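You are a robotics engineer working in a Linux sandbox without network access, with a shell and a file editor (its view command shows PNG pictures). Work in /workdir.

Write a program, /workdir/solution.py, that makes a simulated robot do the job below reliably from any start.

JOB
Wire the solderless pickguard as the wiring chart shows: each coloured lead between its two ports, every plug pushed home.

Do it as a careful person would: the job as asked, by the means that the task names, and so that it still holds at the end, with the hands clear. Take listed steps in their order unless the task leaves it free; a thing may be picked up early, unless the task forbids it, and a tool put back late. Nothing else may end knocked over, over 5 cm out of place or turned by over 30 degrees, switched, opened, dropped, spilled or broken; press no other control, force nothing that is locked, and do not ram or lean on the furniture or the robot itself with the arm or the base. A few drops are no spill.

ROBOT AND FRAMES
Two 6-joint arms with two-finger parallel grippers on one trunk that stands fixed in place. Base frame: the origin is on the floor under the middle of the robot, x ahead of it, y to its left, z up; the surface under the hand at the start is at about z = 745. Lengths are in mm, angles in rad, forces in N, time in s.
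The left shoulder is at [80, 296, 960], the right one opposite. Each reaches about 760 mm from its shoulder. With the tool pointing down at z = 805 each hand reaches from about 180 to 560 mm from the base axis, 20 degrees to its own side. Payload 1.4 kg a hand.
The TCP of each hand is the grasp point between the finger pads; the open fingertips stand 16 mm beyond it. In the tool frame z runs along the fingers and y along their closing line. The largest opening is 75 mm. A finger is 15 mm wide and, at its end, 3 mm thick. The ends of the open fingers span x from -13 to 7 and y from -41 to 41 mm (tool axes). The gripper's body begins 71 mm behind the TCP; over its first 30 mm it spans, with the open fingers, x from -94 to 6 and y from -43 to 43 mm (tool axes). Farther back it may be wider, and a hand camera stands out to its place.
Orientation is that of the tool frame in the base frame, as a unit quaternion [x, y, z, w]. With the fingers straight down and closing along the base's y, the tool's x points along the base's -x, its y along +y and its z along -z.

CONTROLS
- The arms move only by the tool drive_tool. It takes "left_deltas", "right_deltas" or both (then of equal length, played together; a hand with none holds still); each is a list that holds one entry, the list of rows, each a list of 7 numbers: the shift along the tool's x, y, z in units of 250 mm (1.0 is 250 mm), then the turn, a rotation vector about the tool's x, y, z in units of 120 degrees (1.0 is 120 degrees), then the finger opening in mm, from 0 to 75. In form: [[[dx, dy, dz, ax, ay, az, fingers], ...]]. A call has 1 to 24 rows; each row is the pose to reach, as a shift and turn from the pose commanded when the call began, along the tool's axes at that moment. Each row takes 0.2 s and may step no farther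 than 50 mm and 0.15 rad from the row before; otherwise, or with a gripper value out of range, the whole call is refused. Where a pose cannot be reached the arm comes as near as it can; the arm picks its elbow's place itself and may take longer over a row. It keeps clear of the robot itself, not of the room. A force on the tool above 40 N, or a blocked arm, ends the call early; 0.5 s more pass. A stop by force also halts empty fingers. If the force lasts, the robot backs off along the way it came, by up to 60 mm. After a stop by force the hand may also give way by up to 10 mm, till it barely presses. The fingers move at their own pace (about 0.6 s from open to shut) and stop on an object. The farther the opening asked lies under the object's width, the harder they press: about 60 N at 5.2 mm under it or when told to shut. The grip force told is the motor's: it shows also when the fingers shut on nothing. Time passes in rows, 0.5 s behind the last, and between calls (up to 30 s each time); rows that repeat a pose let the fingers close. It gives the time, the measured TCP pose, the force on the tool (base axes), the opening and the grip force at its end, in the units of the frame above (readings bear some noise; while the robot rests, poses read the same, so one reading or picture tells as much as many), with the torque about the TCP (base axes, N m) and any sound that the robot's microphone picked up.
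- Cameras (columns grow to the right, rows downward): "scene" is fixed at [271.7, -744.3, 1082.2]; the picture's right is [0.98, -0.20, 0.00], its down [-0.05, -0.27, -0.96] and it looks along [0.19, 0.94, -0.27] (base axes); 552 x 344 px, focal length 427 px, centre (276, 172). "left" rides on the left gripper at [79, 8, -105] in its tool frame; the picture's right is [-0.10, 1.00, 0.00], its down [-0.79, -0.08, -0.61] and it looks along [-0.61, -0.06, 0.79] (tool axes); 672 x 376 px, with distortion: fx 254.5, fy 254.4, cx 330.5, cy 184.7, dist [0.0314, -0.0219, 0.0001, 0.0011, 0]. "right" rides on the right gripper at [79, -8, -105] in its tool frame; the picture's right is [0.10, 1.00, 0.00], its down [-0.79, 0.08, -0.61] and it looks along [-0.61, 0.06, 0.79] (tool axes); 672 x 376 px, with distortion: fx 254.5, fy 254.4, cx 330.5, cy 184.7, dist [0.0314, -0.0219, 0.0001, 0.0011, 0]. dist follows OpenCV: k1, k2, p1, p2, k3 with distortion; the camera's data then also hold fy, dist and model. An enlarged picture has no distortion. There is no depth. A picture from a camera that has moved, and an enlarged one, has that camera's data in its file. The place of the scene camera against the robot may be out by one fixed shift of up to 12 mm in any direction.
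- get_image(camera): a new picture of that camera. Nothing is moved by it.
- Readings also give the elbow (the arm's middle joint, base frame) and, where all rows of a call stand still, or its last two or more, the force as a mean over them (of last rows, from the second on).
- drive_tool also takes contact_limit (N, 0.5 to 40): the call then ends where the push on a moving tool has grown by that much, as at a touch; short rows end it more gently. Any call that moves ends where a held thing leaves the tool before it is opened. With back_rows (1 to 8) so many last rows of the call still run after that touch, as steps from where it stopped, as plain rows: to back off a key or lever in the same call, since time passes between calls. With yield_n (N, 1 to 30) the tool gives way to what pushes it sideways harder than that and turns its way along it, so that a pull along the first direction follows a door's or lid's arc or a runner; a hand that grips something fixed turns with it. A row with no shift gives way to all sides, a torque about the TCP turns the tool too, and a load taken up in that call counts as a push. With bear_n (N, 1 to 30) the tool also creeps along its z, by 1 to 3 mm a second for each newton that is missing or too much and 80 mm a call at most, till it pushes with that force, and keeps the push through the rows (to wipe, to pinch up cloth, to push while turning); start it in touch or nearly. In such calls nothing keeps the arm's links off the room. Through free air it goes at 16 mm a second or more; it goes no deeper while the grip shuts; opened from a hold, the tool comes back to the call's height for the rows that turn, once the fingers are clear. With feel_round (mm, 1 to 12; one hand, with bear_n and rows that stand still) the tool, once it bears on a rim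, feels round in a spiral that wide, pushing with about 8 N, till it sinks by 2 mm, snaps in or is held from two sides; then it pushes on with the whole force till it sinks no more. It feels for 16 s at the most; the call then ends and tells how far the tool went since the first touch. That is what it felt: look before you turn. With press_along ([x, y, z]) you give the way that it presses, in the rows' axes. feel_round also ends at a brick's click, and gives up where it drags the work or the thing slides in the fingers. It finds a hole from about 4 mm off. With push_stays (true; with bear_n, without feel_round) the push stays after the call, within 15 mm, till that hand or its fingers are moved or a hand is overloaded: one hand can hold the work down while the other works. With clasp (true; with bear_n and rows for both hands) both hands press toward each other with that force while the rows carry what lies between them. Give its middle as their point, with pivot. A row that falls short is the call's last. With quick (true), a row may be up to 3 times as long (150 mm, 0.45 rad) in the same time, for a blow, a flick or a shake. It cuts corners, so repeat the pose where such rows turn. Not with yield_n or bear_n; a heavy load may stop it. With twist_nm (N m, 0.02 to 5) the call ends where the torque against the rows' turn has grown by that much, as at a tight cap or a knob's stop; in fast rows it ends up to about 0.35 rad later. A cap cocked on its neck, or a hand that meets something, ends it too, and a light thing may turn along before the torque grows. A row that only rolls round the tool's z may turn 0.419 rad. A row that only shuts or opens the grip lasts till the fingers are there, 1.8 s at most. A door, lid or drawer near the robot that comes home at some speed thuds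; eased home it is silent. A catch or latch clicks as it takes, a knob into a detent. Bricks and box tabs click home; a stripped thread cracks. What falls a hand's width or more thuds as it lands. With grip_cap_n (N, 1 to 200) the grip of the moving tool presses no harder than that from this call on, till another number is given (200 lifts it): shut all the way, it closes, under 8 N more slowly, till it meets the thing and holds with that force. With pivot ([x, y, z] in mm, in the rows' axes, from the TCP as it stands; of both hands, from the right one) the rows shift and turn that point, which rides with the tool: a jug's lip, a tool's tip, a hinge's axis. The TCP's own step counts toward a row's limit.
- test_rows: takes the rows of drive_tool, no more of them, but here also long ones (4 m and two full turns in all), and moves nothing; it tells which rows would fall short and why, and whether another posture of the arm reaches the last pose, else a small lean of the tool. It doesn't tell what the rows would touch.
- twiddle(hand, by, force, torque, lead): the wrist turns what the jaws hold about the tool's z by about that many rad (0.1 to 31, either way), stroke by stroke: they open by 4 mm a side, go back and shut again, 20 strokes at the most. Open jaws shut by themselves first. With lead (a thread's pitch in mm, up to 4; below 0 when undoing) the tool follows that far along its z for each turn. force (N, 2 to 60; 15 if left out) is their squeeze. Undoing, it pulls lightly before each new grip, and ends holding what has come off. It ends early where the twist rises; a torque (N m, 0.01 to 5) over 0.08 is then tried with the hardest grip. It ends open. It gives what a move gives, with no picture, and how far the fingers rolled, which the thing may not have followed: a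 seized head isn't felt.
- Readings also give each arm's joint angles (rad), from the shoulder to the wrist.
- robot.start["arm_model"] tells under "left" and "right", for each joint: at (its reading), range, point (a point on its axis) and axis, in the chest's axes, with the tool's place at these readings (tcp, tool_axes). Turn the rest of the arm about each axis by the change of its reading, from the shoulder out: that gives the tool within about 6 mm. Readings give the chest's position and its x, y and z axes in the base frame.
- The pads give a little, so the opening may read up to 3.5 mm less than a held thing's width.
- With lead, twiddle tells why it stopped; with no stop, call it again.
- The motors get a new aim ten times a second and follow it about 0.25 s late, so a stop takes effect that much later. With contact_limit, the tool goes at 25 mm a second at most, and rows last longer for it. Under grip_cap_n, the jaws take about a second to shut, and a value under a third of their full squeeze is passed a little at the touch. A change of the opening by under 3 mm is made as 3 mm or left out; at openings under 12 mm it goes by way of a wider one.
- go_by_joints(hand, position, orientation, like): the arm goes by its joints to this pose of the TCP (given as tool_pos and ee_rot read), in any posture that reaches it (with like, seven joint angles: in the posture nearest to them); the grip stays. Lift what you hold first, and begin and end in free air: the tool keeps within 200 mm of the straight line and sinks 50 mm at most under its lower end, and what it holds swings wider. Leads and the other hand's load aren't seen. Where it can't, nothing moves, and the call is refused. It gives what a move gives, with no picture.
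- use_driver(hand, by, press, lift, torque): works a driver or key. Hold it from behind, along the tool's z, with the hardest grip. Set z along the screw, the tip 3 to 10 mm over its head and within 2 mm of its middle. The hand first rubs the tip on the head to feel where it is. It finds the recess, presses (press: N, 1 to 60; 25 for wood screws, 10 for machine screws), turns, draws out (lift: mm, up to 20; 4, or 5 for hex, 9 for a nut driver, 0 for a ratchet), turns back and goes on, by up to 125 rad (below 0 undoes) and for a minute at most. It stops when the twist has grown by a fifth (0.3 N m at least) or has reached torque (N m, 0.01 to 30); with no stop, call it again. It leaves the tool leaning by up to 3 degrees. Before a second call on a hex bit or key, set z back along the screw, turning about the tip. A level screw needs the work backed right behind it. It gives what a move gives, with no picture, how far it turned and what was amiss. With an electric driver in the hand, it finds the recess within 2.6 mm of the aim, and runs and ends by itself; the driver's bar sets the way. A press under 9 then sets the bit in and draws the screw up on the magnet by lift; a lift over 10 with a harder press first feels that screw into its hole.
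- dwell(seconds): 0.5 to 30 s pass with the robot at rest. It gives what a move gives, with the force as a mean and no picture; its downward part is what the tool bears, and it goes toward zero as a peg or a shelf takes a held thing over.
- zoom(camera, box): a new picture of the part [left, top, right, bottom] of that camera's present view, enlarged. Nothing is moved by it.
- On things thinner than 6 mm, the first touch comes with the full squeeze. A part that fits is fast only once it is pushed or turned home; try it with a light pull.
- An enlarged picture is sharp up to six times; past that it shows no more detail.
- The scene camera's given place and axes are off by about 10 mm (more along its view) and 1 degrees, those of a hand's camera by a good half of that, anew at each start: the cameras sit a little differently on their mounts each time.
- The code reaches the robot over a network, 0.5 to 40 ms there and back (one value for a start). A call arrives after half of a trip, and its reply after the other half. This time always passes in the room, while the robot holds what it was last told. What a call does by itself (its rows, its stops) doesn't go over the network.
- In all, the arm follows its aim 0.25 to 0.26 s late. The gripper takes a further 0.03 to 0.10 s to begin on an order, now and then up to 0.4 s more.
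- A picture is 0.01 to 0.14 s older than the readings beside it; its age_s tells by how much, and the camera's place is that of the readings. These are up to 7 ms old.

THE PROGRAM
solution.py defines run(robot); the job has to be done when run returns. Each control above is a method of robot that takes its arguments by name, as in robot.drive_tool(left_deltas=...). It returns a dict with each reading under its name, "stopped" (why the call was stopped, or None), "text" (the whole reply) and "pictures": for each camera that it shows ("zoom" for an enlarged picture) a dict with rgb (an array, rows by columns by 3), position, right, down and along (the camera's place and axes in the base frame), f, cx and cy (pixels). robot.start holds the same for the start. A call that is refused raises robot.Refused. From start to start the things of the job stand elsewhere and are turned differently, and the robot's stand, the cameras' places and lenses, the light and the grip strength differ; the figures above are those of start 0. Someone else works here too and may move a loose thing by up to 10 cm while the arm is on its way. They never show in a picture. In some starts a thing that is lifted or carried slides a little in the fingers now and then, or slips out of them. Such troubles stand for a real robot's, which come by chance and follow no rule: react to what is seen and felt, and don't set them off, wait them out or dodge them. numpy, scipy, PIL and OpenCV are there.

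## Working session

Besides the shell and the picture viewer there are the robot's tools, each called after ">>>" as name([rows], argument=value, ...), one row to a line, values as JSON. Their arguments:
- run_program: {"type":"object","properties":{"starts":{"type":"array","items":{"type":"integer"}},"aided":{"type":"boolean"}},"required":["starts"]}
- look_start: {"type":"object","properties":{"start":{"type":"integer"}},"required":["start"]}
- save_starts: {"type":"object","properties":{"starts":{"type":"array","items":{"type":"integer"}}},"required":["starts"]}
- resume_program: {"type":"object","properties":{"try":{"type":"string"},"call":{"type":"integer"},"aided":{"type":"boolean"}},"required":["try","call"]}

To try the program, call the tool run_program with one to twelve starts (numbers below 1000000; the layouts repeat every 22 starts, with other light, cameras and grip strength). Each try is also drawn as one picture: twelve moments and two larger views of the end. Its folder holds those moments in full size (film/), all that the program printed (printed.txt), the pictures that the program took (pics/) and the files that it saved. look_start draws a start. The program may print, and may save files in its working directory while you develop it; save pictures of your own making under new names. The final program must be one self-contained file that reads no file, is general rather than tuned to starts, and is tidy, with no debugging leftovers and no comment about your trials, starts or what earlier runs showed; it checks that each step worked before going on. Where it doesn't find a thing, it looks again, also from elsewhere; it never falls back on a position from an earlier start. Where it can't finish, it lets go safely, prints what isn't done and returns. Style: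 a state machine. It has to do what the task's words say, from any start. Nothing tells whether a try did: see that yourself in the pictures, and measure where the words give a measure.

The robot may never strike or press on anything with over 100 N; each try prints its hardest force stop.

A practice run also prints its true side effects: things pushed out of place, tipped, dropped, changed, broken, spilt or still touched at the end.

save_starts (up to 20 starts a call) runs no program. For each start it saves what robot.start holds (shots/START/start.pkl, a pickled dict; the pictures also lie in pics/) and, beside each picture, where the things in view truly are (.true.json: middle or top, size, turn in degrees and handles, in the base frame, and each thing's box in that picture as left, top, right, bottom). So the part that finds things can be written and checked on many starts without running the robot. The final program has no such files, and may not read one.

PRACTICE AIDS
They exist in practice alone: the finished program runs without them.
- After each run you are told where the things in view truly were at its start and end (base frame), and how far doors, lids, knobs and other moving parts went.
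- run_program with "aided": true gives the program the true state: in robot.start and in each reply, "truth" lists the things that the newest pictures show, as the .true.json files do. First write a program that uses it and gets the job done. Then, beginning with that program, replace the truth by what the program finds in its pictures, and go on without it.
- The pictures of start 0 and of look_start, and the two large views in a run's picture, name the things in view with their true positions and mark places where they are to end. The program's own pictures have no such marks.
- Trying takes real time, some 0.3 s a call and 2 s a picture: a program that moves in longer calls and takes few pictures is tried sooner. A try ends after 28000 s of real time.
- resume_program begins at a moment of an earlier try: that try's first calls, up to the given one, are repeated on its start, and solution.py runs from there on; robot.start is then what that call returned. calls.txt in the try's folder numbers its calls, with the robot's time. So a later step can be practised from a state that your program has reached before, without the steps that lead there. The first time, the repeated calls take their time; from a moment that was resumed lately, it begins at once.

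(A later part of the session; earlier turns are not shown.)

```bash
cd /workdir; cat dev/vision.py dev/hand.py
```

```text
from model import *

# ---------------------------------------------------------------------------
# Pictures, and fitting known edges to them
# ---------------------------------------------------------------------------


class Shot:
    """One picture, free of distortion. `read` is the camera's frame by the robot's readings."""

    def __init__(self, picture):
        self.rgb = np.ascontiguousarray(picture["rgb"])
        self.f = float(picture["f"])
        self.centre = np.array([picture["cx"], picture["cy"]]) - 0.5
        if picture.get("dist") is not None:
            K = np.array([[self.f, 0, self.centre[0]], [0, self.f, self.centre[1]], [0, 0, 1]])
            self.rgb = cv2.undistort(self.rgb, K, np.array(picture["dist"], float))
        axes = np.array([picture["right"], picture["down"], picture["along"]]).T
        self.read = frame(Rot.from_matrix(axes).as_matrix(), picture["position"])
        self.height, self.width = self.rgb.shape[:2]
        self.smooth = cv2.GaussianBlur(self.rgb.astype(np.float32), (0, 0), 0.7)
        self.covered = np.zeros((self.height, self.width), np.uint8)
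        self.known_slopes = {}

    def slopes(self, step):
        """The change of colour along the columns and the rows, over about so many pixels."""
        if step not in self.known_slopes:
            image = cv2.GaussianBlur(self.smooth, (0, 0), 0.7 * step)
            self.known_slopes[step] = [cv2.Sobel(image, -1, *d) * float(0.5 + 0.5 * step) for d in ((1, 0), (0, 1))]
        return self.known_slopes[step]

    def project(self, points):
        """Pixels of points given in the camera's frame."""
        return points[..., :2] / np.maximum(points[..., 2:], 1.0) * self.f + self.centre

    def inside(self, pixels, border=3):
        return ((pixels >= border) & (pixels < (self.width - 1 - border, self.height - 1 - border))).all(-1)

    def silhouette(self, hulls, grow=0.0):
        """The mask of convex bodies, each given by its corners in the camera's frame."""
        mask = np.zeros_like(self.covered)
        for hull in hulls:
            corners = cv2.convexHull(np.round(self.project(hull) * 8).clip(-2e5, 2e5).astype(np.int32))
            cv2.fillConvexPoly(mask, corners, 1, shift=3)
            if grow >= 1:
                cv2.polylines(mask, [corners], True, 1, int(2 * grow), shift=3)
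        return mask

    def sample(self, image, pixels):
        pixels = np.asarray(pixels, np.float32)
        return cv2.remap(image, pixels[..., 0], pixels[..., 1], cv2.INTER_LINEAR, borderMode=cv2.BORDER_REPLICATE)


class Trace:
    """Edges as they should lie in a picture whose camera has the given frame among them."""

    def __init__(self, shot, edges, camera):
        edges = edges.moved(inv(camera))
        pixels = shot.project(edges.point)
        keep = (edges.point[:, 2] > 20) & shot.inside(pixels)
        at = np.round(pixels[keep]).astype(int)
        keep[keep] = shot.covered[at[:, 1], at[:, 0]] == 0
        self.shot, self.edges, pixels = shot, edges[keep], pixels[keep]
        point = self.edges.point
        along = unit(shot.project(point + 0.1 * self.edges.along) - pixels)
        normal = along[:, ::-1] * (1, -1)
        outward = ((shot.project(point + 0.1 * self.edges.out) - pixels) * normal).sum(1, keepdims=True)
        self.normal = normal * np.where(outward < 0, -1, 1)
        scale = shot.f / point[:, 2:]
        self.pixels = pixels + self.normal * self.edges.round[:, None] * scale
        pull = np.c_[self.normal, -(self.normal * point[:, :2]).sum(1) / point[:, 2]] * scale
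        self.slope = np.c_[-pull, np.cross(pull, point)]

    def __len__(self):
        return len(self.pixels)

    def search(self, reach):
        """How far out the picture's edge lies at each point, in pixels, and how clear it is (0 to 1)."""
        steps = np.arange(-reach - 1, reach + 1.01, 0.5)
        across = self.pixels[:, None] + self.normal[:, None] * steps[:, None]
        side = self.normal[:, None, ::-1] * (1, -1)
        profile = sum(self.shot.sample(self.shot.smooth, across + k * side) for k in (-1, 0, 1)) / 3
        change = profile[:, 2:] - profile[:, :-2]
        colour = self.edges.colour[:, None]
        score = np.where(colour.any(2), (change * colour).sum(2), np.linalg.norm(change, axis=2) / 1.7)
        steps, rows = steps[1:-1], np.arange(len(self))
        best = (score * np.exp(-0.5 * (steps / reach) ** 2))[:, 1:-1].argmax(1) + 1
        for _ in range(2):
            best = np.clip(best + (score[rows, best + 1] > score[rows, best]) * 1
                           - (score[rows, best - 1] > score[rows, best]), 1, len(steps) - 2)
        a, b, c = (score[rows, best + k] for k in (-1, 0, 1))
        peak = (b >= a) & (b >= c)
        offset = steps[best] + peak * 0.25 * (a - c) / np.minimum(a - 2 * b + c, -1e-6)
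        return offset, peak * np.clip((b - 2.5) / 10, 0, 1)

    def match(self, reach, step):
        """How well the edges can be laid on the picture's by a shift of up to `reach` pixels, and that shift."""
        gx, gy = self.shot.slopes(step)
        some = slice(None, None, len(self) // 400 + 1)
        shifts = np.mgrid[-reach:reach + 0.1:step, -reach:reach + 0.1:step].reshape(2, -1).T
        at = self.pixels[some] + shifts[:, None]
        normal, colour = self.normal[some].astype(np.float32), self.edges.colour[some].astype(np.float32)
        change = self.shot.sample(gx, at) * normal[:, :1] + self.shot.sample(gy, at) * normal[:, 1:]
        score = np.where(colour.any(1), (change * colour).sum(2), np.linalg.norm(change, axis=2) / 1.7)
        score = np.tanh(score / 60).mean(1)
        return score.max(), shifts[score.argmax()]

    def best_shift(self, reach):
        return self.match(reach, max(1.0, reach / 14))[1]


def doubt(pivot, mm, degrees):
    """The information of a camera frame that is known to `mm` at the frame `pivot` and to `degrees` about it."""
    back = inv(pivot)
    R, p = back[:3, :3], back[:3, 3]
    A = np.block([[R, np.cross(np.eye(3), p) @ R], [np.zeros((3, 3)), R]])
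    sigma = np.r_[np.broadcast_to(mm, 3), np.radians(np.broadcast_to(degrees, 3))]
    return A.T @ (A / sigma[:, None] ** 2)


class Fit:
    """The camera frame that lays edges(eye) on the pictures, near a prior frame with the given information."""

    def __init__(self, shots, edges, prior, information, reaches, start=None):
        self.camera = prior if start is None else start
        self.good, self.count = 0.0, 0
        for reach in reaches:
            visible = edges(self.camera[:3, 3])
            traces = [t for t in (Trace(shot, visible, self.camera) for shot in shots) if len(t)]
            if not traces:
                break
            offset, clear = np.hstack([trace.search(reach) for trace in traces])
            slope = np.vstack([trace.slope for trace in traces])
            pull = information @ untwist(inv(self.camera) @ prior)
            step = np.zeros(6)
            for width in (1.0, 0.7, 0.5, 0.4, 0.33, 0.33):
                miss = offset - slope @ step
                weight = clear / (1 + (miss / (width * reach)) ** 2) ** 2
                step = np.linalg.solve((slope.T * weight) @ slope + information, (slope.T * weight) @ offset + pull)
            self.camera = self.camera @ twist(step)
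            self.good, self.count = float(((clear > 0.1) & (np.abs(miss) < 0.9)).sum()), len(miss)
            self.traces, self.miss, self.clear = traces, miss, clear  # DEV

    @property
    def share(self):
        return self.good / max(self.count, 1)


def slid(camera, shot, pixels, depth):
    """The camera frame, moved so that things at that depth shift by so many pixels."""
    return camera @ shift(*(-np.asarray(pixels) * depth / shot.f), 0)
from vision import *

# ---------------------------------------------------------------------------
# One arm with its gripper and camera
# ---------------------------------------------------------------------------


class Trouble(Exception):
    """A step did not work."""


class OutOfReach(Trouble):
    """An arm fell short of a row; `row` tells of which."""

    def __init__(self, name, row):
        super().__init__(f"the {name} hand cannot reach where it is to go")
        self.row = row


def pointing(place, lean=0.0, yaw=0.0):
    """The tool frame with the fingers down, leaning away from the robot by `lean` degrees."""
    return shift(*place) @ turn("z", yaw) @ turn("y", 180 - lean)


def play(moves):
    """Play a row for each aim in `moves`, a list of aims for each hand."""
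    lead = next(iter(moves))
    for first in range(0, len(moves[lead]), 24):
        parts = {hand: aims[first:first + 24] for hand, aims in moves.items()}
        reply = lead.robot.drive_tool(**{f"{hand.name}_deltas": [[hand.row(aim) for aim in part]] for hand, part in parts.items()})
        short = re.search(r"(left|right) hand out of reach\D*(\d+)", reply["text"])
        for hand in lead.bench.hands:
            hand.take(reply)
        lead.bench.sounds += " ".join(re.findall(r"heard:.*", reply["text"]))
        for hand, part in parts.items():
            hand.aim = hand.read @ twist(hand.lag) if reply["stopped"] or short else part[-1]
        lead.bench.note('drive', lead, reply=reply)  # DEV
        if reply["stopped"]:
            raise Trouble(reply["stopped"])
        if short:
            raise OutOfReach(short[1], first + int(short[2]) - 1)


def rows_through(moves, pace):
    """Fill in rows between the aims, as many for each hand."""
    rows = {hand: [] for hand in moves}
    for aims in zip(*moves.values()):
        starts = [rows[hand][-1] if rows[hand] else hand.aim for hand in moves]
        steps = np.array([untwist(inv(start) @ aim) for start, aim in zip(starts, aims)])
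        n = int((np.linalg.norm(steps.reshape(-1, 2, 3), axis=2) / (pace, 0.11)).max()) + 1
        for hand, start, aim in zip(moves, starts, aims):
            rows[hand] += [blend(start, aim, (k + 1) / n) for k in range(n)]
    return rows


def go_together(moves, pace=25.0):
    """Take one hand or both through free air along poses. A piece of the way that is out of reach is cut."""
    rows = rows_through({hand: [hand.aim_for(pose) for pose in poses] for hand, poses in moves.items()}, pace)
    for cut in (2, 3, 4, 6, None):
        try:
            play(rows)
            break
        except OutOfReach as trouble:
            if all(np.linalg.norm((hand.aim - aims[-1])[:3, 3]) < 12 for hand, aims in rows.items()):
                break
            if cut is None:
                raise
            rows = rows_through({hand: aims[trouble.row + cut:] or aims[-1:] for hand, aims in rows.items()}, pace)
    for hand in moves:
        hand.note_lag(0.4)
        hand.creeps = 0


class Hand:
    """Frames are in the board's frame, except `read` and `aim`, which are the robot's own figures."""

    MAX_LAG = np.array([10, 10, 10, 0.05, 0.05, 0.05])
    NOISE = np.array([0.8, 0.8, 0.8, 0.0044, 0.0044, 0.0044])
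    PLAY = np.array([0.01, 0.004, 0.004, 0.008, 0.018, 0.018])

    def __init__(self, robot, name, bench):
        self.robot, self.name, self.bench = robot, name, bench
        self.side = 1 if name == "left" else -1
        self.chain = Chain(robot.start["arm_model"][name], robot.start)
        self.take(robot.start)
        self.aim, self.opening, self.lag, self.creeps = self.read.copy(), 75.0, np.zeros(6), 0
        self.given_mount = self.mount = inv(self.read) @ Shot(robot.start["pictures"][name]).read
        self.mount_share = 0.3
        self.fixes, self.fault_sizes, self.latest = [], np.zeros(30), (np.zeros(3), np.zeros(6))
        self.plug, self.hold, self.square = None, None, False
        self.wide, self.close, self.white = None, None, None

    @property
    def other(self):
        return next(hand for hand in self.bench.hands if hand is not self)

    def take(self, reply):
        get = lambda key: reply[f"{self.name}_{key}"]
        self.read = frame(Rot.from_quat(get("ee_rot")).as_matrix(), get("tool_pos"))
        self.width, self.force = get("gripper_width"), np.array(get("wrist_force"))
        self.joints = np.array(get("joint angles"))[self.chain.used]

    # The readings are some millimetres and degrees out. Each fix by the camera tells by how much.
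    # The arm's faults are estimated from all fixes, and what they leave unexplained holds near the last one.

    def error(self, read, q):
        at, rest = self.latest
        return twist(self.chain.faults(q) @ self.fault_sizes + rest * np.exp(-np.sum((read[:3, 3] - at) ** 2) / 70 ** 2))

    def learn(self, pose, keep=True):
        at, faults = self.read[:3, 3].copy(), self.chain.faults(self.joints)
        error = untwist(inv(self.bench.base @ self.read) @ pose)
        if keep:
            self.fixes = [fix for fix in self.fixes if np.linalg.norm(fix[0] - at) > 12]
            self.fixes.append((at, faults / self.NOISE[:, None], error / self.NOISE))
            A, b = np.vstack([fix[1] for fix in self.fixes]), np.hstack([fix[2] for fix in self.fixes])
            weight = np.ones(len(b))
            for _ in range(3):
                self.fault_sizes = np.linalg.solve((A.T * weight) @ A + np.eye(A.shape[1]), (A.T * weight) @ b)
                weight = 1 / (1 + ((A @ self.fault_sizes - b) / 3) ** 2)
        self.latest = at, error - faults @ self.fault_sizes

    @property
    def pose(self):
        return self.bench.base @ self.read @ self.error(self.read, self.joints)

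    def reading_for(self, pose):
        plain, q = inv(self.bench.base) @ pose, self.joints
        read = plain @ inv(self.error(self.read, q))
        for _ in range(2):
            q = self.chain.inverse(read, q)[0]
            read = plain @ inv(self.error(read, q))
        return read

    def room(self, pose):
        return self.chain.room(self.reading_for(pose), self.joints)

    # Moving. The soft joints come to rest short of their aim, by `lag`.

    def aim_for(self, pose):
        return self.reading_for(pose) @ twist(self.lag)

    def note_lag(self, gain):
        self.lag += gain * np.clip(untwist(inv(self.read) @ self.aim) - self.lag, -self.MAX_LAG, self.MAX_LAG)

    def row(self, aim):
        step = untwist(inv(self.aim) @ aim) / ([250] * 3 + [2 * np.pi / 3] * 3)
        return [*map(float, step), self.opening]

    def go(self, poses, opening=None, pace=25.0):
        self.opening = self.opening if opening is None else float(opening)
        go_together({self: poses}, pace)

    def go_base(self, poses, opening=None, pace=40.0):
        self.go([self.bench.base @ pose for pose in poses], opening, pace)

    def grip(self, opening):
        self.opening = float(opening)
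        play({self: [self.aim] * 3})

    def upward(self, mm):
        """The shift that takes an aim up by so much."""
        return shift(*(self.read[:3, :3] @ self.pose[2, :3] * mm))

    def rise(self, mm, pace=2.0):
        play(rows_through({self: [self.upward(mm) @ self.aim]}, pace))

    def creep(self, pose, beyond=0.0):
        """Come down to a pose close by, and `beyond` it, with the play of each joint always taken up the same way."""
        aim = self.aim_for(pose)
        q = self.chain.inverse(aim, self.joints)[0]
        J = self.chain.forward(q)[1]
        lift = np.linalg.lstsq(J, (0, 0, 6, 0, 0, 0), rcond=None)[0].clip(-0.05, 0.05)
        back = lift + self.PLAY * (1, *np.sign(lift[1:4]), -np.sign(J[:3, 0] @ J[:3, 4]), 1)
        near = [aim @ inv(self.chain.forward(q)[0]) @ self.chain.forward(q + k * back)[0] for k in (1, 0.7, 0.45, 0.25, 0.1, 0)]
        down = [self.upward(-mm) @ aim for mm in np.linspace(0, beyond, int(np.ceil(beyond / 1.5)) + 1)[1:]]
        play({self: rows_through({self: near[:1]}, 8)[self] + near + down})
        if not beyond:
            self.creeps += 1
            self.note_lag(1 / min(self.creeps, 5))

    # Looking

    def shot(self, point=None, zoom=1.0):
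        """A picture, enlarged about a point given in the tool's frame."""
        box = np.array([0, 0, 672, 376])
        if point is not None:
            seen, half = apply(inv(self.mount), point), np.array([336, 189]) / zoom
            middle = np.clip(seen[:2] / seen[2] * 254.5 + (330.5, 184.7), half, box[2:] - half)
            box = np.r_[middle - half, middle + half]
        picture = self.robot.zoom(camera=self.name, box=[int(v) for v in box])["pictures"]["zoom"]
        shot = Shot(picture)
        shot.picture = picture  # DEV
        return self.mask(shot)

    def mask(self, shot, margin=1.2):
        """Mark where the grippers hide the view; the margin is in mm at the fingertips."""
        hulls = [apply(inv(self.mount), hull) for hull in hand_hulls(self.width)]
        beside = inv(self.pose @ self.mount) @ self.other.pose
        if np.linalg.norm(beside[:3, 3]) < 260:
            hulls += [hull for hull in (apply(beside, h) for h in hand_hulls(self.other.width)) if hull[:, 2].min() > 10]
        shot.covered = shot.silhouette(hulls, margin * shot.f / 145)
        return shot

    def calibrate(self):
        """Find the camera's place on the gripper from the look of the fingertips. Tells whether they showed well."""
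        shot, edges, fits = self.shot((0, 0, 8), 2.2), finger_edges(self.width), []
        shot.covered[:] = 0
        for depth in range(-18, 19, 6):
            start = self.given_mount @ shift(0, 0, depth)
            start = slid(start, shot, Trace(shot, edges, start).best_shift(shot.f * 0.1), 140 - depth)
            fits.append(Fit([shot], lambda eye: edges, self.given_mount, doubt(np.eye(4), 10, 0.7), (6, 4, 3, 2, 2), start))
        best = max(fits, key=lambda fit: fit.good)
        self.bench.note('calibrate', self, fit=best)  # DEV
        if best.share > self.mount_share:
            self.mount, self.mount_share = best.camera, best.share
        return best.share > 0.75

    def fit_board(self, prior, information, reach, step, variants):
        """The best fit of the board to the wide picture, searched within `reach` pixels of each variant of the prior."""
        starts = []
        for camera in (prior @ variant for variant in variants):
            trace = Trace(self.wide, self.bench.edges(camera[:3, 3]), camera)
            if len(trace) < 60:
                raise Trouble(f"the {self.name} camera does not face the board")
            score, pixels = trace.match(reach, step)
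            starts.append((score, slid(camera, self.wide, pixels, np.median(trace.edges.point[:, 2]))))
        fits = [Fit([self.wide], self.bench.edges, prior, information, (7, 5, 4, 3, 2, 2), start)
                for _, start in sorted(starts, key=lambda item: -item[0])[:4]]
        return max(fits, key=lambda fit: fit.share)

    def fix(self, close=None, keep=True):
        """Find the tool's pose from a picture of the board; with `close`, also from an enlarged one about that point."""
        self.wide, prior = self.shot(), self.pose @ self.mount
        fit = self.fit_board(prior, doubt(inv(self.mount), 4, 1.5), 8, 1, [np.eye(4)])
        if fit.share < 0.62:
            variants = [shift(0, 0, depth) @ turn("z", roll) for depth in (-15, 0, 15) for roll in (-4, 0, 4)]
            fit = max(fit, self.fit_board(prior, doubt(inv(self.mount), 15, 4), 45, 3, variants), key=lambda fit: fit.share)
        if fit.share < 0.48:
            self.bench.note('lost', self, fit=fit)  # DEV
            raise Trouble(f"the {self.name} camera does not recognise the board")
        if close is not None:
            fit = self.look_closely(close, fit.camera)
        self.bench.note('fix', self, fit=fit, prior=prior, close=close)  # DEV
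        self.learn(fit.camera @ inv(self.mount), keep)

    def look_closely(self, point, camera):
        """Enlarge the view about a point, and fit the board to that and to the wide picture."""
        self.close = self.shot(point, 5.5)
        return Fit([self.wide, self.close], self.bench.edges, camera, doubt(inv(self.mount), 4, 1.5), (4, 3, 2, 2))
```

```bash
cd /workdir; cat dev/bench.py dev/plugs.py
```

```text
from hand import *

# ---------------------------------------------------------------------------
# What is known of the bench
# ---------------------------------------------------------------------------


class Plug:
    """`facing` is 1 where the cord leaves along the board's x, and -1 where it leaves against it."""

    def __init__(self, colour, facing, hole):
        self.colour, self.facing, self.hole = colour, facing, hole
        self.row, self.proud, self.presses = HOLES[hole][1], False, 0

    def frame_in(self, hole, height=0.0):
        return shift(*(HOLES[hole] + height * UP)) @ turn("z", 90 - 90 * self.facing)


class Bench:
    def __init__(self):
        self.base = np.eye(4)
        self.hands, self.plugs, self.sounds = [], [], ""
        self.fixed_edges, self.fixed_boxes = board_model()
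        self.plug_edges = Edges.box((-5, 5, -6, 6, 0, BODY), ANY, 2.0, 1.0)
        self.note = lambda *a, **k: None  # DEV

    def partner(self, plug):
        return next(other for other in self.plugs if other.colour == plug.colour and other is not plug)

    def boxes(self):
        plugs = [np.repeat(HOLES[plug.hole], 2) + (-5, 5, -6, 6, 0, BODY) for plug in self.plugs if plug.hole]
        return np.vstack([self.fixed_boxes, *plugs])

    def edges(self, eye):
        """The edges that show from a place."""
        plugs = [self.plug_edges.moved(shift(*HOLES[plug.hole])) for plug in self.plugs if plug.hole]
        edges = Edges.join([self.fixed_edges, *plugs]).seen_from(eye)
        surface = edges.point + unit(edges.out) * (edges.round[:, None] + 0.2)
        return edges[~behind(surface, eye, self.boxes())]

    def clear_height(self, places, reach=14.0):
        """The top of whatever stands within `reach` of each place."""
        boxes, xy = self.boxes(), np.asarray(places)[:, None, :2]
        gap = np.linalg.norm(np.maximum(0, np.maximum(boxes[:, [0, 2]] - xy, xy - boxes[:, [1, 3]])), axis=2)
        return np.where(gap < reach, boxes[:, 5], 0).max(1)


def board_candidates(shot):
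    """Likely frames of the board in the base frame, from the pattern of its green circuit boards."""
    cell, level = 3.0, 745 + DECK
    x, y = np.mgrid[100:760:cell, -450:450:cell]
    seen = apply(inv(shot.read), np.stack([x, y, np.full_like(x, level)], -1))
    pixels = shot.project(seen)
    rgb = shot.sample(shot.smooth, pixels) / np.median(shot.smooth.max(2))
    visible = shot.inside(pixels) & (seen[..., 2] > 50) & (shot.sample(shot.covered, pixels) == 0)
    green = np.clip(((rgb[..., 1] - rgb[..., 0]) / (rgb.sum(2) + 0.15) - 0.02) * 12, 0, 1)
    evidence = np.where(visible, green - 0.3, 0).astype(np.float32)
    found = []
    for yaw in range(-24, 25, 4):
        grid = np.mgrid[-60:61, -60:61].transpose(1, 2, 0) * cell @ turn("z", yaw)[:2, :2]
        u, v = grid[..., 0], grid[..., 1]
        pattern = np.any([(u > a) & (u < b) & (v > c) & (v < d) for a, b, c, d in CIRCUIT_BOARDS], 0).astype(np.float32)
        pattern -= 0.7 * cv2.GaussianBlur(pattern, (0, 0), 5)
        score = cv2.filter2D(evidence, -1, pattern, borderType=cv2.BORDER_CONSTANT)
        at = np.unravel_index(score.argmax(), score.shape)
        found.append((score[at], shift(x[at], y[at], level - DECK) @ turn("z", yaw)))
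    return [board for _, board in sorted(found, key=lambda item: -item[0])[:3]]


def find_board(shot, bench):
    """The best fit of the board's edges to a picture taken from above."""
    fits = []
    for board in board_candidates(shot):
        for rise in (-14, 0, 14):
            camera = inv(board) @ shot.read
            middle = apply(inv(camera), (-45, -20, DECK))
            camera = camera @ shift(*(-unit(middle) * rise))
            trace = Trace(shot, bench.edges(camera[:3, 3]), camera)
            if len(trace) > 300:
                start = slid(camera, shot, trace.best_shift(7), middle[2])
                fits.append(Fit([shot], bench.edges, camera, doubt(shift(*middle), 15, 5), (7, 6, 5, 4, 3, 3, 2, 2), start))
                if fits[-1].share > 0.66:
                    return fits[-1]
    return max((fit for fit in fits if fit.share > 0.5), key=lambda fit: fit.good, default=None)


def colour_at(shot, camera, points):
    """The middle colour that a picture shows at some points; None if most are hidden."""
    seen = apply(inv(camera), points)
    pixels = shot.project(seen)[None]
    shown = (seen[:, 2] > 30) & shot.inside(pixels)[0] & (shot.sample(shot.covered, pixels)[0] == 0)
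    return np.median(shot.sample(shot.smooth, pixels)[0, shown], 0) if shown.mean() > 0.3 else None


def white_of(hand):
    """The colour of the ports' white tops in the hand's last wide picture."""
    rims = [HOLES[port] + (x, y, 0) for port in PORTS for x, y in ((-6, -6), (-6, 6), (-5, 0), (0, 7), (0, -7))]
    camera = hand.pose @ hand.mount
    colours = [colour_at(hand.wide, camera, points) for points in np.reshape(rims, (len(PORTS), -1, 3))]
    return np.percentile([colour for colour in colours if colour is not None], 60, axis=0)


def unlike(rgb, colour):
    """How far colours, as shares of white, are from a named one, in usual deviations."""
    rgb, known = np.maximum(rgb, 0.02), np.array(COLOURS[colour])
    total = rgb.sum(-1)
    hue = np.linalg.norm(rgb / total[..., None] - known / known.sum(), axis=-1)
    return np.hypot(hue / 0.035, np.log(total / known.sum()) / 0.35)


def read_racks(hands):
    """The colour of the lead in each row of the racks; None if too many rows are hidden."""
    inside = np.mgrid[-2:3:2, -2:3:2, 7:14:3].reshape(3, -1).T
    names, cost = list(CHART), np.zeros((len(RACK_ROWS), len(CHART)))
    for row, y in enumerate(RACK_ROWS):
        hand = hands[y < 0]
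        seen = [colour_at(hand.wide, hand.pose @ hand.mount, inside + (x, y, RACK_TOP)) for x in RACK_ENDS]
        seen = [rgb / hand.white for rgb in seen if rgb is not None]
        if seen:
            rgb = max(seen, key=lambda rgb: unlike(rgb, "wood"))
            cost[row] = [min(unlike(rgb, name), 6) for name in names]
    rows, columns = linear_sum_assignment(cost)
    hands[0].bench.note('colours', cost=np.round(cost[rows, columns], 1), names=[names[column] for column in columns])  # DEV
    return [names[column] for column in columns] if (~cost.any(1)).sum() < 2 else None
from bench import *

# ---------------------------------------------------------------------------
# Seeing plugs: in a hole, between the pads, and free
# ---------------------------------------------------------------------------

BODY_MAP, NOSE_MAP = 8, 9


def sight_standing(hand, plug, camera):
    """The frame of a plug in its hole, from the last enlarged picture; None if it is not there."""
    fits, loose = [], plug.hole in RACK_HOLES
    for yaw in (0, -18, 18) if loose else (0,):
        prior = inv(plug.frame_in(plug.hole) @ turn("z", yaw)) @ camera
        information = doubt(inv(prior), *(((1.2, 1.2, 0.4), (4, 4, 10)) if loose else ((0.05, 0.3, 1.5), (1, 0.3, 2))))
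        fits.append(Fit([hand.close], standing_plug, prior, information, (14, 10, 6, 4, 3, 2, 2)))
    best = max(fits, key=lambda fit: fit.good)
    hand.bench.note('standing', hand, fit=best, plug=plug, frame=camera @ inv(best.camera))  # DEV
    return camera @ inv(best.camera) if best.share > 0.36 and best.count > 50 else None


def sight_held(hand):
    """Find how the plug sits between the pads, from its four level edges in the last enlarged picture.

    How far it is from the camera hardly shows, and is kept; but a long shift is taken as a slide along its axis.
    """
    shot, eye, middle = hand.close, hand.mount[:3, 3], apply(hand.hold, MIDDLE)
    sight = unit((middle - eye) * (1, 0, 1))
    across, steps, clear = np.cross((0, 1, 0), sight), np.arange(-24, 24, 0.1), []
    for strip in (np.arange(-2.4, 2.5, 0.2), np.r_[-5.1:-4.1:0.1, 4.2:5.2:0.1]):
        grid = middle + steps[:, None, None] * across + strip[:, None] * (0, 1, 0)
        profile = np.log(shot.sample(shot.smooth, shot.project(apply(inv(hand.mount), grid))) + 12).mean(1)
        change = np.linalg.norm(np.roll(profile, 3, 0) - np.roll(profile, -3, 0), axis=1)
        clear.append(change / (change + 0.17))
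    corners = (-1.6, 0, -6.6), (-4, 0, 1), (-4.45, 0, BODY), (4, 0, 15.8)
    tilts, shifts = np.arange(-15, 15.1, 0.5), np.arange(-7, 7.01, 0.1)
    seen = np.array([apply(about(middle, turn("y", tilt)) @ hand.hold, corners) for tilt in tilts]) - eye
    places = (seen @ across + (0.4, 1, 0, -1)) / (seen @ sight) * ((middle - eye) @ sight)
    score = sum(np.interp(places[:, k, None] + shifts, steps, profile)
                for k, profile in enumerate((clear[0], clear[1], (clear[0] + clear[1]) / 2, clear[1])))
    i, j = np.unravel_index((score - 0.03 * shifts ** 2 - 0.013 * tilts[:, None] ** 2).argmax(), score.shape)
    near, axis = np.clip(shifts[j], -2, 2), hand.hold[:3, 2]
    hand.hold = shift(*(near * across + (shifts[j] - near) * axis / (axis @ across))) @ about(middle, turn("y", tilts[i])) @ hand.hold
    hand.bench.note('held', hand, hold=hand.hold, a=shifts[j], t=tilts[i], sc=score[i, j], pics=[shot.picture['index']])  # DEV


def colour_maps(rgb, colour):
    """From 1 to 0: how like a lead's colour some colours (as shares of white) are, and how unlike black."""
    return 1 / (1 + (unlike(rgb, colour) / 3.5) ** 4), 1 - 1 / (1 + (rgb.mean(-1) / 0.33) ** 6)


def plug_marks(eye):
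    """Points on and around a plug, seen from a place: for each the map that counts there, and its weight."""
    body = np.vstack([np.mgrid[-3:4:6, -4:5:8, 2:16:6.5].reshape(3, -1).T, BOOT + np.outer((0, 3), (1, 0, 0))])
    nose = np.mgrid[0:1, -2:3:2, -6:-1:2].reshape(3, -1).T
    nose = nose[~behind(nose, eye, np.array([(-5.8, 5.8, -6.8, 6.8, -0.8, BODY)]), 0)]
    rim = Edges.box((-5, 5, -6, 6, 0, BODY), ANY, 4).seen_from(eye)
    outward = unit(np.cross(rim.along, eye - rim.point))
    around = rim.point + 2 * outward * np.sign((outward * rim.out).sum(1, keepdims=True))
    parts = (body, BODY_MAP, 0.4 / len(body)), (around, BODY_MAP, -0.4 / len(around)), (nose, NOSE_MAP, -0.02)
    return (np.vstack([points for points, _, _ in parts]),
            *(np.concatenate([np.full(len(part[0]), part[k]) for part in parts]) for k in (1, 2)))


@lru_cache(None)
def plug_looks():
    """A free plug in many attitudes, seen along z: its turn, and for each of its features a place, a map and a weight."""
    looks = []
    for k in range(200):
        view = Rot.from_euler("YZ", (np.arccos(1 - (k + 0.5) / 100), 2.39996 * k)).as_matrix()
        eye = MIDDLE - 180 * view[2]
        edges, (marks, kinds, weights) = loose_plug(eye), plug_marks(eye)
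        length = np.linalg.norm(np.cross(edges.along, view[2]), axis=1) * np.where(edges.point[:, 2] < 0, 0.6, 1)
        edges = edges[np.searchsorted(length.cumsum(), (np.arange(50) + 0.5) / 50 * length.sum())]
        points = np.vstack([edges.point + unit(edges.out) * edges.round[:, None], marks]) - MIDDLE
        points /= 1 + points @ view[2][:, None] / 180
        for roll in range(0, 360, 12):
            R = turn("z", roll)[:3, :3] @ view
            directions = np.round(np.arctan2(edges.along @ R[1], edges.along @ R[0]) / np.pi * 8).astype(int) % 8
            looks.append((R, points @ R[:2].T, np.r_[directions, kinds], np.float32([0.02] * 50 + [*weights])))
    return looks


def feature_maps(shot, white, colour, plane, half):
    """For each square mm of a plane before the camera: the edges in eight directions, and the colour maps."""
    grid = np.mgrid[-half:half + 1, -half:half + 1, 0:1].reshape(3, 2 * half + 1, -1).T
    pixels = shot.project(apply(plane, grid))
    rgb = shot.sample(cv2.GaussianBlur(shot.smooth, (0, 0), 0.4 * shot.f / plane[2, 3]), pixels)
    gx, gy = (cv2.Sobel(np.log(rgb + 12), -1, *d, ksize=1) for d in ((1, 0), (0, 1)))
    change = np.array([np.linalg.norm(gy * np.cos(a) - gx * np.sin(a), axis=2) for a in np.arange(8) * np.pi / 8])
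    change = np.maximum(0, change - np.roll(change, 4, 0))
    maps = np.float32([*(cv2.GaussianBlur(c / (c + 0.15), (0, 0), 0.5) for c in change), *colour_maps(rgb / white, colour)])
    return maps * (shot.inside(pixels) & (shot.sample(shot.covered, pixels) == 0))


def guess_plugs(shot, white, colour, expected, reach, spread):
    """Frames that a plug may have in the camera's frame, within `reach` mm and `spread` degrees of an expected one."""
    point, found, guesses = apply(expected, MIDDLE), [], []
    right = unit(np.cross((0, 1, 0), point))
    plane = frame(np.c_[right, np.cross(unit(point), right), unit(point)], point)
    windows = sliding_window_view(feature_maps(shot, white, colour, plane, reach + 25), (2 * reach + 1,) * 2, (1, 2))
    attitude = (inv(plane) @ expected)[:3, :3]
    for R, places, kinds, weights in plug_looks():
        for scale in (0.88, 1.0, 1.14) if (R * attitude).sum() > 0.99 + 2 * np.cos(spread * DEGREE) else ():
            x, y = np.round(places.T * scale).astype(int) + 25
            score = np.tensordot(weights, windows[kinds, y, x], 1)
            found.append((score.max(), np.unravel_index(score.argmax(), score.shape), scale, R))
    for _, (row, column), scale, R in sorted(found, key=lambda item: -item[0])[:500]:
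        plug = frame(plane[:3, :3] @ R, apply(plane, (column - reach, row - reach, 0)) / scale) @ shift(*-MIDDLE)
        if all(angle(plug, other) > 20 or np.linalg.norm((plug - other)[:2, 3]) > 8 for other in guesses):
            guesses.append(plug)
        if len(guesses) > spread / 5:
            break
    return guesses


def fit_loose(shot, white, colour, start):
    """A fit of a free plug from a guess of its frame. Its `merit` also counts the colours."""
    reaches = np.geomspace(max(10, 2.4 * shot.f / start[2, 3]), 2, 7).round()
    fit = Fit([shot], loose_plug, inv(start), doubt(start @ shift(*MIDDLE), 12, 10), (*reaches, 2))
    marks, kinds, weights = plug_marks(fit.camera[:3, 3])
    body, nose = colour_maps(shot.sample(shot.smooth, shot.project(apply(inv(fit.camera), marks))[None])[0] / white, colour)
    fit.merit = fit.share + weights @ np.where(kinds == BODY_MAP, body, nose) + 0.0004 * min(fit.count, 250)
    return fit


def sight_loose(hand, colour, expected, reach, spread, trust):
    """The frame of a free plug, or None. It is searched within `reach` mm and `spread` degrees of an expected frame.

    The plug's body looks alike from several sides; `trust` is how much the expected attitude counts among them.
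    """
    camera = hand.pose @ hand.mount
    expected = inv(camera) @ expected
    shot = hand.shot(apply(hand.mount @ expected, MIDDLE), np.clip(0.72 * expected[2, 3] / (reach + 14), 1.5, 5.5))
    merit = lambda fit: fit.merit - trust * min(1, angle(inv(fit.camera), expected) / 60)
    guesses = guess_plugs(shot, hand.white, colour, expected, reach, spread)
    guesses += [shift(*(apply(guess, MIDDLE) - apply(expected, MIDDLE))) @ expected for guess in (expected, *guesses[:2])]
    fits = [fit_loose(shot, hand.white, colour, guess) for guess in guesses]
    alike = [turn("z", yaw) @ turn("x", flip) for yaw in (0, 90, 180, 270) for flip in (0, 180)]
    for turns in (alike, [turn(axis, degrees) for axis in "xyz" for degrees in (-12, 12)]):
        fits += [fit_loose(shot, hand.white, colour, inv(best.camera) @ about(MIDDLE, T))
                 for best in sorted(fits, key=merit)[-2:] for T in turns]
    best = max(fits, key=merit)
    hand.bench.note('loose', hand, fit=best, frame=camera @ inv(best.camera), expected=expected, merit=best.merit, colour=colour, white=hand.white)  # DEV
    return camera @ inv(best.camera) if best.share > 0.45 and best.merit > 0.7 and best.count > 80 else None


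def patches(hand, colour):
    """Places where the last wide picture shows a patch of a lead's colour, about as big as a plug; the clearest first."""
    shot, camera, bench = hand.wide, hand.pose @ hand.mount, hand.bench
    flat, boxes = np.mgrid[-190:136:2, -430:380:2].reshape(2, -1).T, bench.boxes()
    places = np.c_[flat, bench.clear_height(flat, 0.1) + 7]
    grid = places.reshape(163, -1, 3)
    seen = apply(inv(camera), grid)
    pixels = shot.project(seen)
    sockets = [apply(inv(camera), [*product(*box.reshape(3, 2))]) for box in boxes if box[5] >= PORT_TOP]
    hidden = shot.covered | shot.silhouette([hull for hull in sockets if hull[:, 2].min() > 10], 1)
    shown = shot.inside(pixels) & (seen[..., 2] > 50) & (shot.sample(hidden, pixels) == 0)
    shown &= ~behind(places, camera[:3, 3], boxes).reshape(shown.shape)
    like = np.float32(colour_maps(shot.sample(shot.smooth, pixels) / hand.white, colour)[0] * shown)
    score = cv2.blur(cv2.erode(like, np.ones((3, 3))), (3, 3)) - 1.2 * cv2.blur(like, (19, 19))
    peaks = (score > 0.2) & (score >= cv2.dilate(score, np.ones((19, 19))))
    return grid[peaks][np.argsort(-score[peaks])][:5]
```

```bash
cd /workdir; cat dev/skills.py dev/pair.py
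```

```text
from plugs import *

# ---------------------------------------------------------------------------
# Moving one plug from hole to hole
# ---------------------------------------------------------------------------

OPEN = 24.0
TRAVEL = 140.0
PADS = np.array([0.5, 0.0, 10.5])
NOSE_VIEW = (2, 0, 20)
HOVER = 3.5
LEANS = (12, 16, 20, 24, 28, 32)
AIMS = ((0.4, 0), (0.4, 0), (0.4, 0), (1.3, 0), (-0.6, 0), (0.4, 0.7), (0.4, -0.7), (2.0, 0), (-1.5, 0))


def grasp_pose(place, lean, height=0.0):
    """The tool frame that holds an upright plug standing at a place."""
    return pointing(place + (10.5 + height) * UP, lean) @ shift(*-PADS)


def upright_hold(lean):
    """A plug's frame in the tool's frame, with its cord leading away from the camera."""
    return inv(grasp_pose(np.zeros(3), lean))


def lean_of(hold):
    return np.degrees(np.arctan2(-hold[0, 2], -hold[2, 2]))


def squared(hold):
    """A plug's frame in the tool's frame as the flat pads leave it."""
    up = unit(hold[:3, 2] * (1, 0, 1))
    side = np.array([0, np.sign(hold[1, 1]), 0])
    return frame(np.c_[np.cross(side, up), side, up], hold[:3, 3] * (1, 0, 1))


def shut_on(hand, plug, seen, square):
    """Grip a plug that has the given frame. Only a square hold, across its width and facing ahead, serves to plug it in."""
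    hand.grip(0)
    if not (9.0 < hand.width < 12.2 if square else hand.width > 7):
        raise Trouble(f"the fingers did not close on the {plug.colour} plug")
    hold = inv(hand.pose) @ seen
    hand.plug, hand.hold, hand.square = plug, squared(hold) if square else hold, square


def let_go(hand):
    hand.grip(max(OPEN, hand.opening))
    hand.plug = None


def raised(pose):
    """A pose lifted to the height for travel; the hand leans more, as its wrist needs that."""
    rise = max(0, TRAVEL - pose[2, 3])
    return about(pose[:3, 3] + rise * UP, turn("y", -min(12, rise / 6))) @ shift(0, 0, rise) @ pose


def resting_pose(hand):
    return hand.bench.base @ pointing((290, 330 * hand.side, 990), 20)


def resting(hand):
    return np.linalg.norm((hand.pose - resting_pose(hand))[:3, 3]) < 40


def rest(hand):
    """Take an empty hand up and out of the other's way."""
    if not resting(hand):
        hand.go([raised(hand.pose), resting_pose(hand)], pace=40)


def withdraw(hand):
    """Open the hand, draw it back along its fingers and take it out of the way."""
    let_go(hand)
    if not resting(hand):
        hand.go([hand.pose @ shift(0, 0, -40)], pace=10)
        rest(hand)


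def travel(hand, goal, opening):
    """Take the empty hand up, across and down to a pose."""
    rest(hand.other)
    start = hand.pose
    if np.linalg.norm(goal[:2, 3] - start[:2, 3]) > 12:
        hand.go([raised(start), raised(goal)], opening, pace=35)
        hand.fix()
    hand.go([goal], opening)


def inspect(hand, plug, lean):
    """Look at a plug from close above its hole, if need be from two places. Gives its frame, or None if it is gone."""
    place = HOLES[plug.hole]
    for back, height in ((0, 20), (7, 34)):
        travel(hand, grasp_pose(place - (back, 0, 0), lean, height), OPEN)
        hand.fix(apply(inv(hand.pose), place + 9 * UP))
        standing = sight_standing(hand, plug, hand.pose @ hand.mount)
        if standing is not None:
            return standing
    print(f"the {plug.colour} plug is not in {plug.hole}")
    plug.hole, plug.proud = None, False
    return None


def grasp(hand, plug, lean):
    """Grip a plug in its hole. Tells whether it stood there."""
    standing = inspect(hand, plug, lean)
    if standing is None:
        return False
    goal = grasp_pose(standing[:3, 3], lean)
    for _ in range(5):
        hand.creep(goal)
        hand.fix()
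        if (np.abs(goal[:3, 3] - hand.pose[:3, 3]) < (1.4, 2.0, 1.0)).all():
            break
    shut_on(hand, plug, frame(plug.frame_in(plug.hole)[:3, :3], standing[:3, 3]), plug.facing > 0)
    return True


def draw(hand):
    """Draw the gripped plug out of its hole."""
    hand.bench.sounds = ""
    for rise in (17, 6, 6) if hand.plug.hole in PORTS else (11,):
        hand.rise(rise, pace=3)
        if "pop" in hand.bench.sounds:
            break
    hand.plug.hole, hand.plug.proud = None, False
    if hand.square:
        hand.fix(NOSE_VIEW)
        sight_held(hand)


def carry_path(bench, start, goal):
    """Places for a held plug on its way, with its nose clear of all that stands there."""
    n = int(np.linalg.norm((goal - start)[:2]) / 8) + 2
    places = np.linspace(start, goal, n)
    need = bench.clear_height(places) + NOSE + 8
    apart = np.linalg.norm(places[:, None, :2] - places[:, :2], axis=2)
    places[:, 2] = np.maximum(places[:, 2], (need - 1.0 * apart).max(1))
    return [*places, goal]


def carry(hand, hole, detour=None):
    """Bring the held plug upright over a hole, by way of another place if one is given and in reach."""
    start, goal = hand.pose @ hand.hold, hand.plug.frame_in(hole, NOSE + 10)
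    pose_for = lambda place, share: frame(blend(start, goal, share)[:3, :3], place) @ inv(hand.hold)
    stops = [start[:3, 3], goal[:3, 3]]
    if detour is not None and hand.room(pose_for(detour, 0.5)) > 0.05:
        stops.insert(1, detour)
    places = [place for leg in zip(stops, stops[1:]) for place in carry_path(hand.bench, *leg)]
    hand.go([pose_for(place, (k + 1) / len(places)) for k, place in enumerate(places)], pace=12)
    hand.fix()


def nose_from(hand, hole):
    """Where the tip of the held plug's nose is, from the mouth of a hole."""
    return apply(hand.pose @ hand.hold, -NOSE * UP) - HOLES[hole]


def snapped(hand):
    return "snap" in hand.bench.sounds


def press(hand, free, depth):
    """Push the held plug down till it resists firmly, and ease off.

    `free` is the force before any touch, and `depth` how far below the port's mouth the nose is aimed.
    """
    while hand.force[2] - free < (18 if hand.plug.hole or snapped(hand) else 25) and depth < 33:
        hand.rise(-4, pace=2)
        depth += 4
    hand.bench.note('push', hand, depth=depth, force=hand.force[2] - free, snapped=snapped(hand))  # DEV
    if hand.plug.hole or snapped(hand):
        hand.rise(depth - NOSE - 5, pace=4)
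    else:
        hand.rise(depth - 4, pace=4)
        if snapped(hand):
            press(hand, free, 4)


def line_up(hand, hole, offset):
    """Bring the held plug's nose just over a port. Gives the tool's pose for that."""
    over = lambda: shift(*offset, 0) @ hand.plug.frame_in(hole, NOSE + HOVER) @ inv(hand.hold)
    for _ in range(4):
        hand.creep(over())
        hand.fix(NOSE_VIEW)
        sight_held(hand)
        hand.bench.note('line', hand, miss=nose_from(hand, hole), F=hand.force)  # DEV
        if np.abs(nose_from(hand, hole) - (*offset, HOVER)).max() < 2.5:
            break
    while hand.creeps < 3:
        hand.creep(over())
        hand.bench.note('line', hand, miss=nose_from(hand, hole))  # DEV
    return over()


def insert(hand, hole):
    """Push the held plug home in a port. Where it lands on the rim, that tells how far from the camera it sits."""
    plug = hand.plug
    for offset in AIMS:
        over = line_up(hand, hole, offset)
        free, hand.bench.sounds = hand.force[2], ""
        hand.creep(over, HOVER + 14)
        press(hand, free, 14)
        plug.hole = hole if snapped(hand) else None
        hand.fix(NOSE_VIEW, keep=False)
        sight_held(hand)
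        height = nose_from(hand, hole)[2]
        hand.bench.note('sunk', hand, nose=nose_from(hand, hole), F=hand.force)  # DEV
        if plug.hole:
            plug.proud = height > 1.7 - NOSE
            return
        if abs(height) < 3:
            sight = unit(apply(hand.hold, -NOSE * UP) - hand.mount[:3, 3])
            hand.hold = shift(*(sight * -height / (hand.pose[2, :3] @ sight) * 0.5)) @ hand.hold
        hand.rise(12, pace=4)
    hand.square = False
    raise Trouble(f"the {plug.colour} plug does not go into {hole}")


def leave(hand):
    """Take the hand off a seated plug."""
    let_go(hand)
    hand.rise(28, pace=8)
from skills import *

# ---------------------------------------------------------------------------
# Taking both plugs of a lead, one in each hand
# ---------------------------------------------------------------------------

BEND = 21.0
APART = 104.0


def lift_clear(hand, centre=None):
    """Raise the held plug, in an arc about the other end of its cord if that is known, till that end hangs free."""
    start = hand.pose
    boot, lean = apply(start @ hand.hold, BOOT), np.degrees(np.arctan2(start[0, 2], -start[2, 2]))
    if boot[2] > 250:
        return
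    centre = boot * (1, 1, 0) + 26 * UP if centre is None else centre
    out, poses = (boot - centre) * (1, 1, 0), []
    for k, (a, radius) in enumerate(((15, 141), (30, 138), (45, 136), (62, 135), (70, 175))):
        place = centre + unit(out) * min(np.linalg.norm(out), radius * np.cos(a * DEGREE))
        place[2] = max(boot[2], centre[2] + radius * np.sin(a * DEGREE))
        poses.append(shift(*(place - boot)) @ blend(start, pointing(start[:3, 3], lean + 15), k / 5))
    hand.go(poses, pace=12)
    hand.go([pointing(poses[-1][:3, 3] + 70 * UP, lean + 27)], pace=20)


def present(holder, setbacks):
    """Hold the lead high, with the fingers level and the cord leaving toward the other arm; after setbacks, otherwise."""
    s, flip = holder.side, -1 if setbacks % 3 == 2 else 1
    pose = pointing((0, 0, 0), 78) @ turn("z", -78 * s * flip * np.sign(holder.hold[0, 0]))
    back = -(turn("z", -58 * s) @ pose @ holder.hold)[:3, 0]
    heading = -s * np.clip(s * np.degrees(np.arctan2(back[1], back[0])), 0, 64)
    holder.go_base([shift(460, 150 * s, 1320 - 40 * (setbacks % 2)) @ turn("z", heading) @ pose], pace=25)


def hanging_from(holder):
    """The usual frame of the plug that hangs from a held one: its top faces the other arm."""
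    held = holder.pose @ holder.hold
    bend, out = np.arccos(-held[2, 0]), unit(held[:3, 0] * (1, 1, 0))
    boot = apply(held, BOOT) + 2 * BEND * np.sin(bend / 2) * out - (CORD - 5 - 2 * BEND * (1 - np.cos(bend / 2))) * UP
    top = -(holder.bench.base @ turn("z", 58 * holder.side))[:3, 0]
    return frame(np.c_[UP, np.cross(top, UP), top], boot) @ shift(*-BOOT)


def sight_hanging(hand, plug, usual, lean):
    """Bring the free hand before the hanging plug, and find that."""
    for back, reach in ((70, 34), (120, 62)):
        hand.go([usual @ inv(upright_hold(lean)) @ shift(0, 0, -back)], 50, pace=40)
        seen = sight_loose(hand, plug.colour, usual, reach, 180, 0.05)
        if seen is not None:
            return seen
    raise Trouble(f"the {plug.colour} plug is not seen hanging from its cord")


def arrangements(hand, hanging):
    """Ways to reach a plug that hangs askew: how good each is, the shift and the turn of the whole lead, and the lean."""
    holder, middle = hand.other, apply(hanging, MIDDLE)
    steps = shift(-50, 40 * hand.side, -90), shift(0, 110 * hand.side, -90)
    for lean in LEANS[::2]:
        poses = [hanging @ inv(upright_hold(lean)) @ shift(0, 0, -back) for back in (0, 70)]
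        gap = min(cdist(apply(holder.pose, hand_points(11)), apply(pose, hand_points(40))).min() for pose in poses)
        for step, degrees in product(steps, range(-105, 106, 15)) if gap > 18 else ():
            motion = step @ about(middle, turn("z", degrees))
            room = min(holder.room(motion @ holder.pose), 0.5)
            if room > 0.05:
                room = min(room, *(hand.room(motion @ pose) for pose in poses))
            if room > 0.05:
                yield room + min(gap, 40) / 100 - abs(degrees) / 1000 - abs(lean - 20) / 100, step, motion, lean


def arrange(hand, plug, hanging):
    """Turn the lead so that the free hand can reach a plug that hangs askew. Gives the plug's frame, and the lean."""
    options = list(arrangements(hand, hanging))
    if not options:
        raise Trouble(f"the {plug.colour} plug hangs out of reach")
    _, step, motion, lean = max(options, key=lambda option: option[0])
    hand.bench.note('arrange', hand, lean=lean, motion=untwist(about(-apply(hanging, MIDDLE), motion)))  # DEV
    go_together({hand.other: [motion @ hand.other.pose], hand: [step @ hand.pose @ shift(0, 0, -40)]}, pace=20)
    hanging = motion @ hanging
    middle, goal = apply(hanging, MIDDLE), hanging @ inv(upright_hold(lean)) @ shift(0, 0, -70)
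    way = [blend(hand.pose, goal, share) for share in (0.2, 0.4, 0.6, 0.8)]
    hand.go([*(frame(pose[:3, :3], middle + 110 * unit(pose[:3, 3] - middle)) for pose in way), goal], pace=25)
    seen = sight_loose(hand, plug.colour, hanging, 28, 60, 0.1)
    if seen is None:
        raise Trouble(f"the {plug.colour} plug is lost from sight")
    return seen, lean


def close_in(hand, plug, seen, pose_for, opening):
    """Bring the pads round a free plug by sight; pose_for(frame) gives the tool's pose for that. Gives the plug's frame."""
    for step in range(8):
        goal = pose_for(seen)
        miss = apply(inv(hand.pose) @ goal, PADS) - PADS
        if (np.abs(miss) < (2.0, 3.0, 1.3)).all():
            break
        if step < 2:
            hand.go([goal @ shift(0, 0, -30 * (step == 0))], opening, pace=12)
        else:
            hand.creep(hand.pose @ shift(*miss))
        seen = sight_loose(hand, plug.colour, seen, 10, 40, 0.15)
        if seen is None:
            raise Trouble(f"the {plug.colour} plug is lost from sight")
    return seen


def catch(hand, plug, lean):
    """Grip the plug that hangs from the other hand, from its top."""
    usual = hanging_from(hand.other)
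    seen = sight_hanging(hand, plug, usual, lean)
    if angle(seen, usual) > 40:
        seen, lean = arrange(hand, plug, seen)
    seen = close_in(hand, plug, seen, lambda seen: seen @ inv(upright_hold(lean)), 36)
    shut_on(hand, plug, seen, True)
    plug.facing = 1
    hand.close = hand.shot(NOSE_VIEW, 5.5)
    sight_held(hand)


def part_hands(holder, catcher):
    """Take the hands from one above the other to side by side."""
    s, base = holder.side, holder.bench.base
    go_together({holder: [base @ pointing((460, 135 * s, 1220), 65, -25 * s) @ turn("z", 10 * s)],
                 catcher: [base @ pointing((460, 40 * s, 1160), 85, 40 * s)]})


def bring_down(first, hole):
    """Take both plugs down to the board: the first hand's over the hole, the other's beside it."""
    second = first.other
    pose = lambda hand, place, tilt: shift(*(HOLES[hole] + place)) @ turn("x", -tilt * hand.side) @ inv(hand.hold)
    for swing in np.radians((0, 20, 40)):
        x, y = -APART * np.sin(swing), APART * np.cos(swing) * second.side
        waiting = pose(second, (x, y, 80), 26), pose(second, (x, y, 50), 32)
        if min(map(second.room, waiting)) > 0.08:
            break
    go_together({first: [pose(first, 75 * UP, 12)], second: [waiting[0]]})
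    second.fix()
    first.fix()
    go_together({first: [pose(first, 24 * UP, 0)], second: [waiting[1]]})
    first.fix()


def lay_down(hand):
    """Let go of a plug from just above the board, or above the free front of its base if it is held high."""
    place = (hand.pose @ hand.hold)[:3, 3]
    if place[2] > TRAVEL:
        place[:2] = -105, 70 + 45 * hand.side
        hand.go([grasp_pose(place * (1, 1, 0), 40, 250)])
    place[2] = hand.bench.clear_height([place], 30)[0] + NOSE + 6
    hand.go([grasp_pose(place, 20)], pace=15)
    withdraw(hand)


# ---------------------------------------------------------------------------
# Picking up a plug that lies loose
# ---------------------------------------------------------------------------


def top_grasps(hands, lying):
    """Ways to grip a lying plug from above, across two flat sides: the cost of each, the hand and its pose."""
    middle, points, bench = apply(lying, MIDDLE), hand_points(OPEN + 2), hands[0].bench
    for axis, lean in product((*lying[:3, 1:3].T, *-lying[:3, 1:3].T), (0, 12, 24)):
        yaw = np.degrees(np.arctan2(-axis[0], axis[1]))
        pose = shift(*middle) @ turn("y", -lean) @ pointing((0, 0, 0), 0, yaw) @ shift(0, 0, -12)
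        skew, hull = np.degrees(np.arccos(min(1, pose[:3, 1] @ axis))), apply(pose, points)
        lift = max(0, (bench.clear_height(hull, 2) + 1.5 - hull[:, 2]).max())
        pose = shift(0, 0, lift) @ pose
        for hand in hands if skew < 35 and lift < 5 else ():
            room = min(0.3, *(hand.room(pose @ shift(0, 0, -back)) for back in (0, 50)))
            aside = apply(inv(bench.base), middle)[1] * hand.side
            if room > 0.06:
                yield lift + skew / 8 + abs(yaw) / 60 - 5 * room - aside / 200, hand, pose


def loose_plugs(hand, colour):
    """The frames of the plugs of a colour that lie in the hand's view."""
    hand.fix()
    found = [sight_loose(hand, colour, shift(*(place - MIDDLE)), 14, 180, 0) for place in patches(hand, colour)]
    return [lying for lying in found if lying is not None]


def pick_up(hand, plug, lying, pose):
    """Grip a lying plug, for which a tool pose has been chosen from afar. The hold is a makeshift one."""
    travel(hand, pose @ shift(0, 0, -50), OPEN + 2)
    hand.fix()
    lying = sight_loose(hand, plug.colour, lying, 18, 180, 0.05)
    grasps = [] if lying is None else list(top_grasps([hand], lying))
    if not grasps:
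        raise Trouble(f"the {plug.colour} plug cannot be gripped where it lies")
    pose = min(grasps, key=lambda option: option[0] + angle(option[2], pose) / 30)[2]
    pose_for = lambda seen: shift(*(apply(seen, MIDDLE) - apply(lying, MIDDLE))) @ pose
    shut_on(hand, plug, close_in(hand, plug, lying, pose_for, OPEN + 2), False)
```

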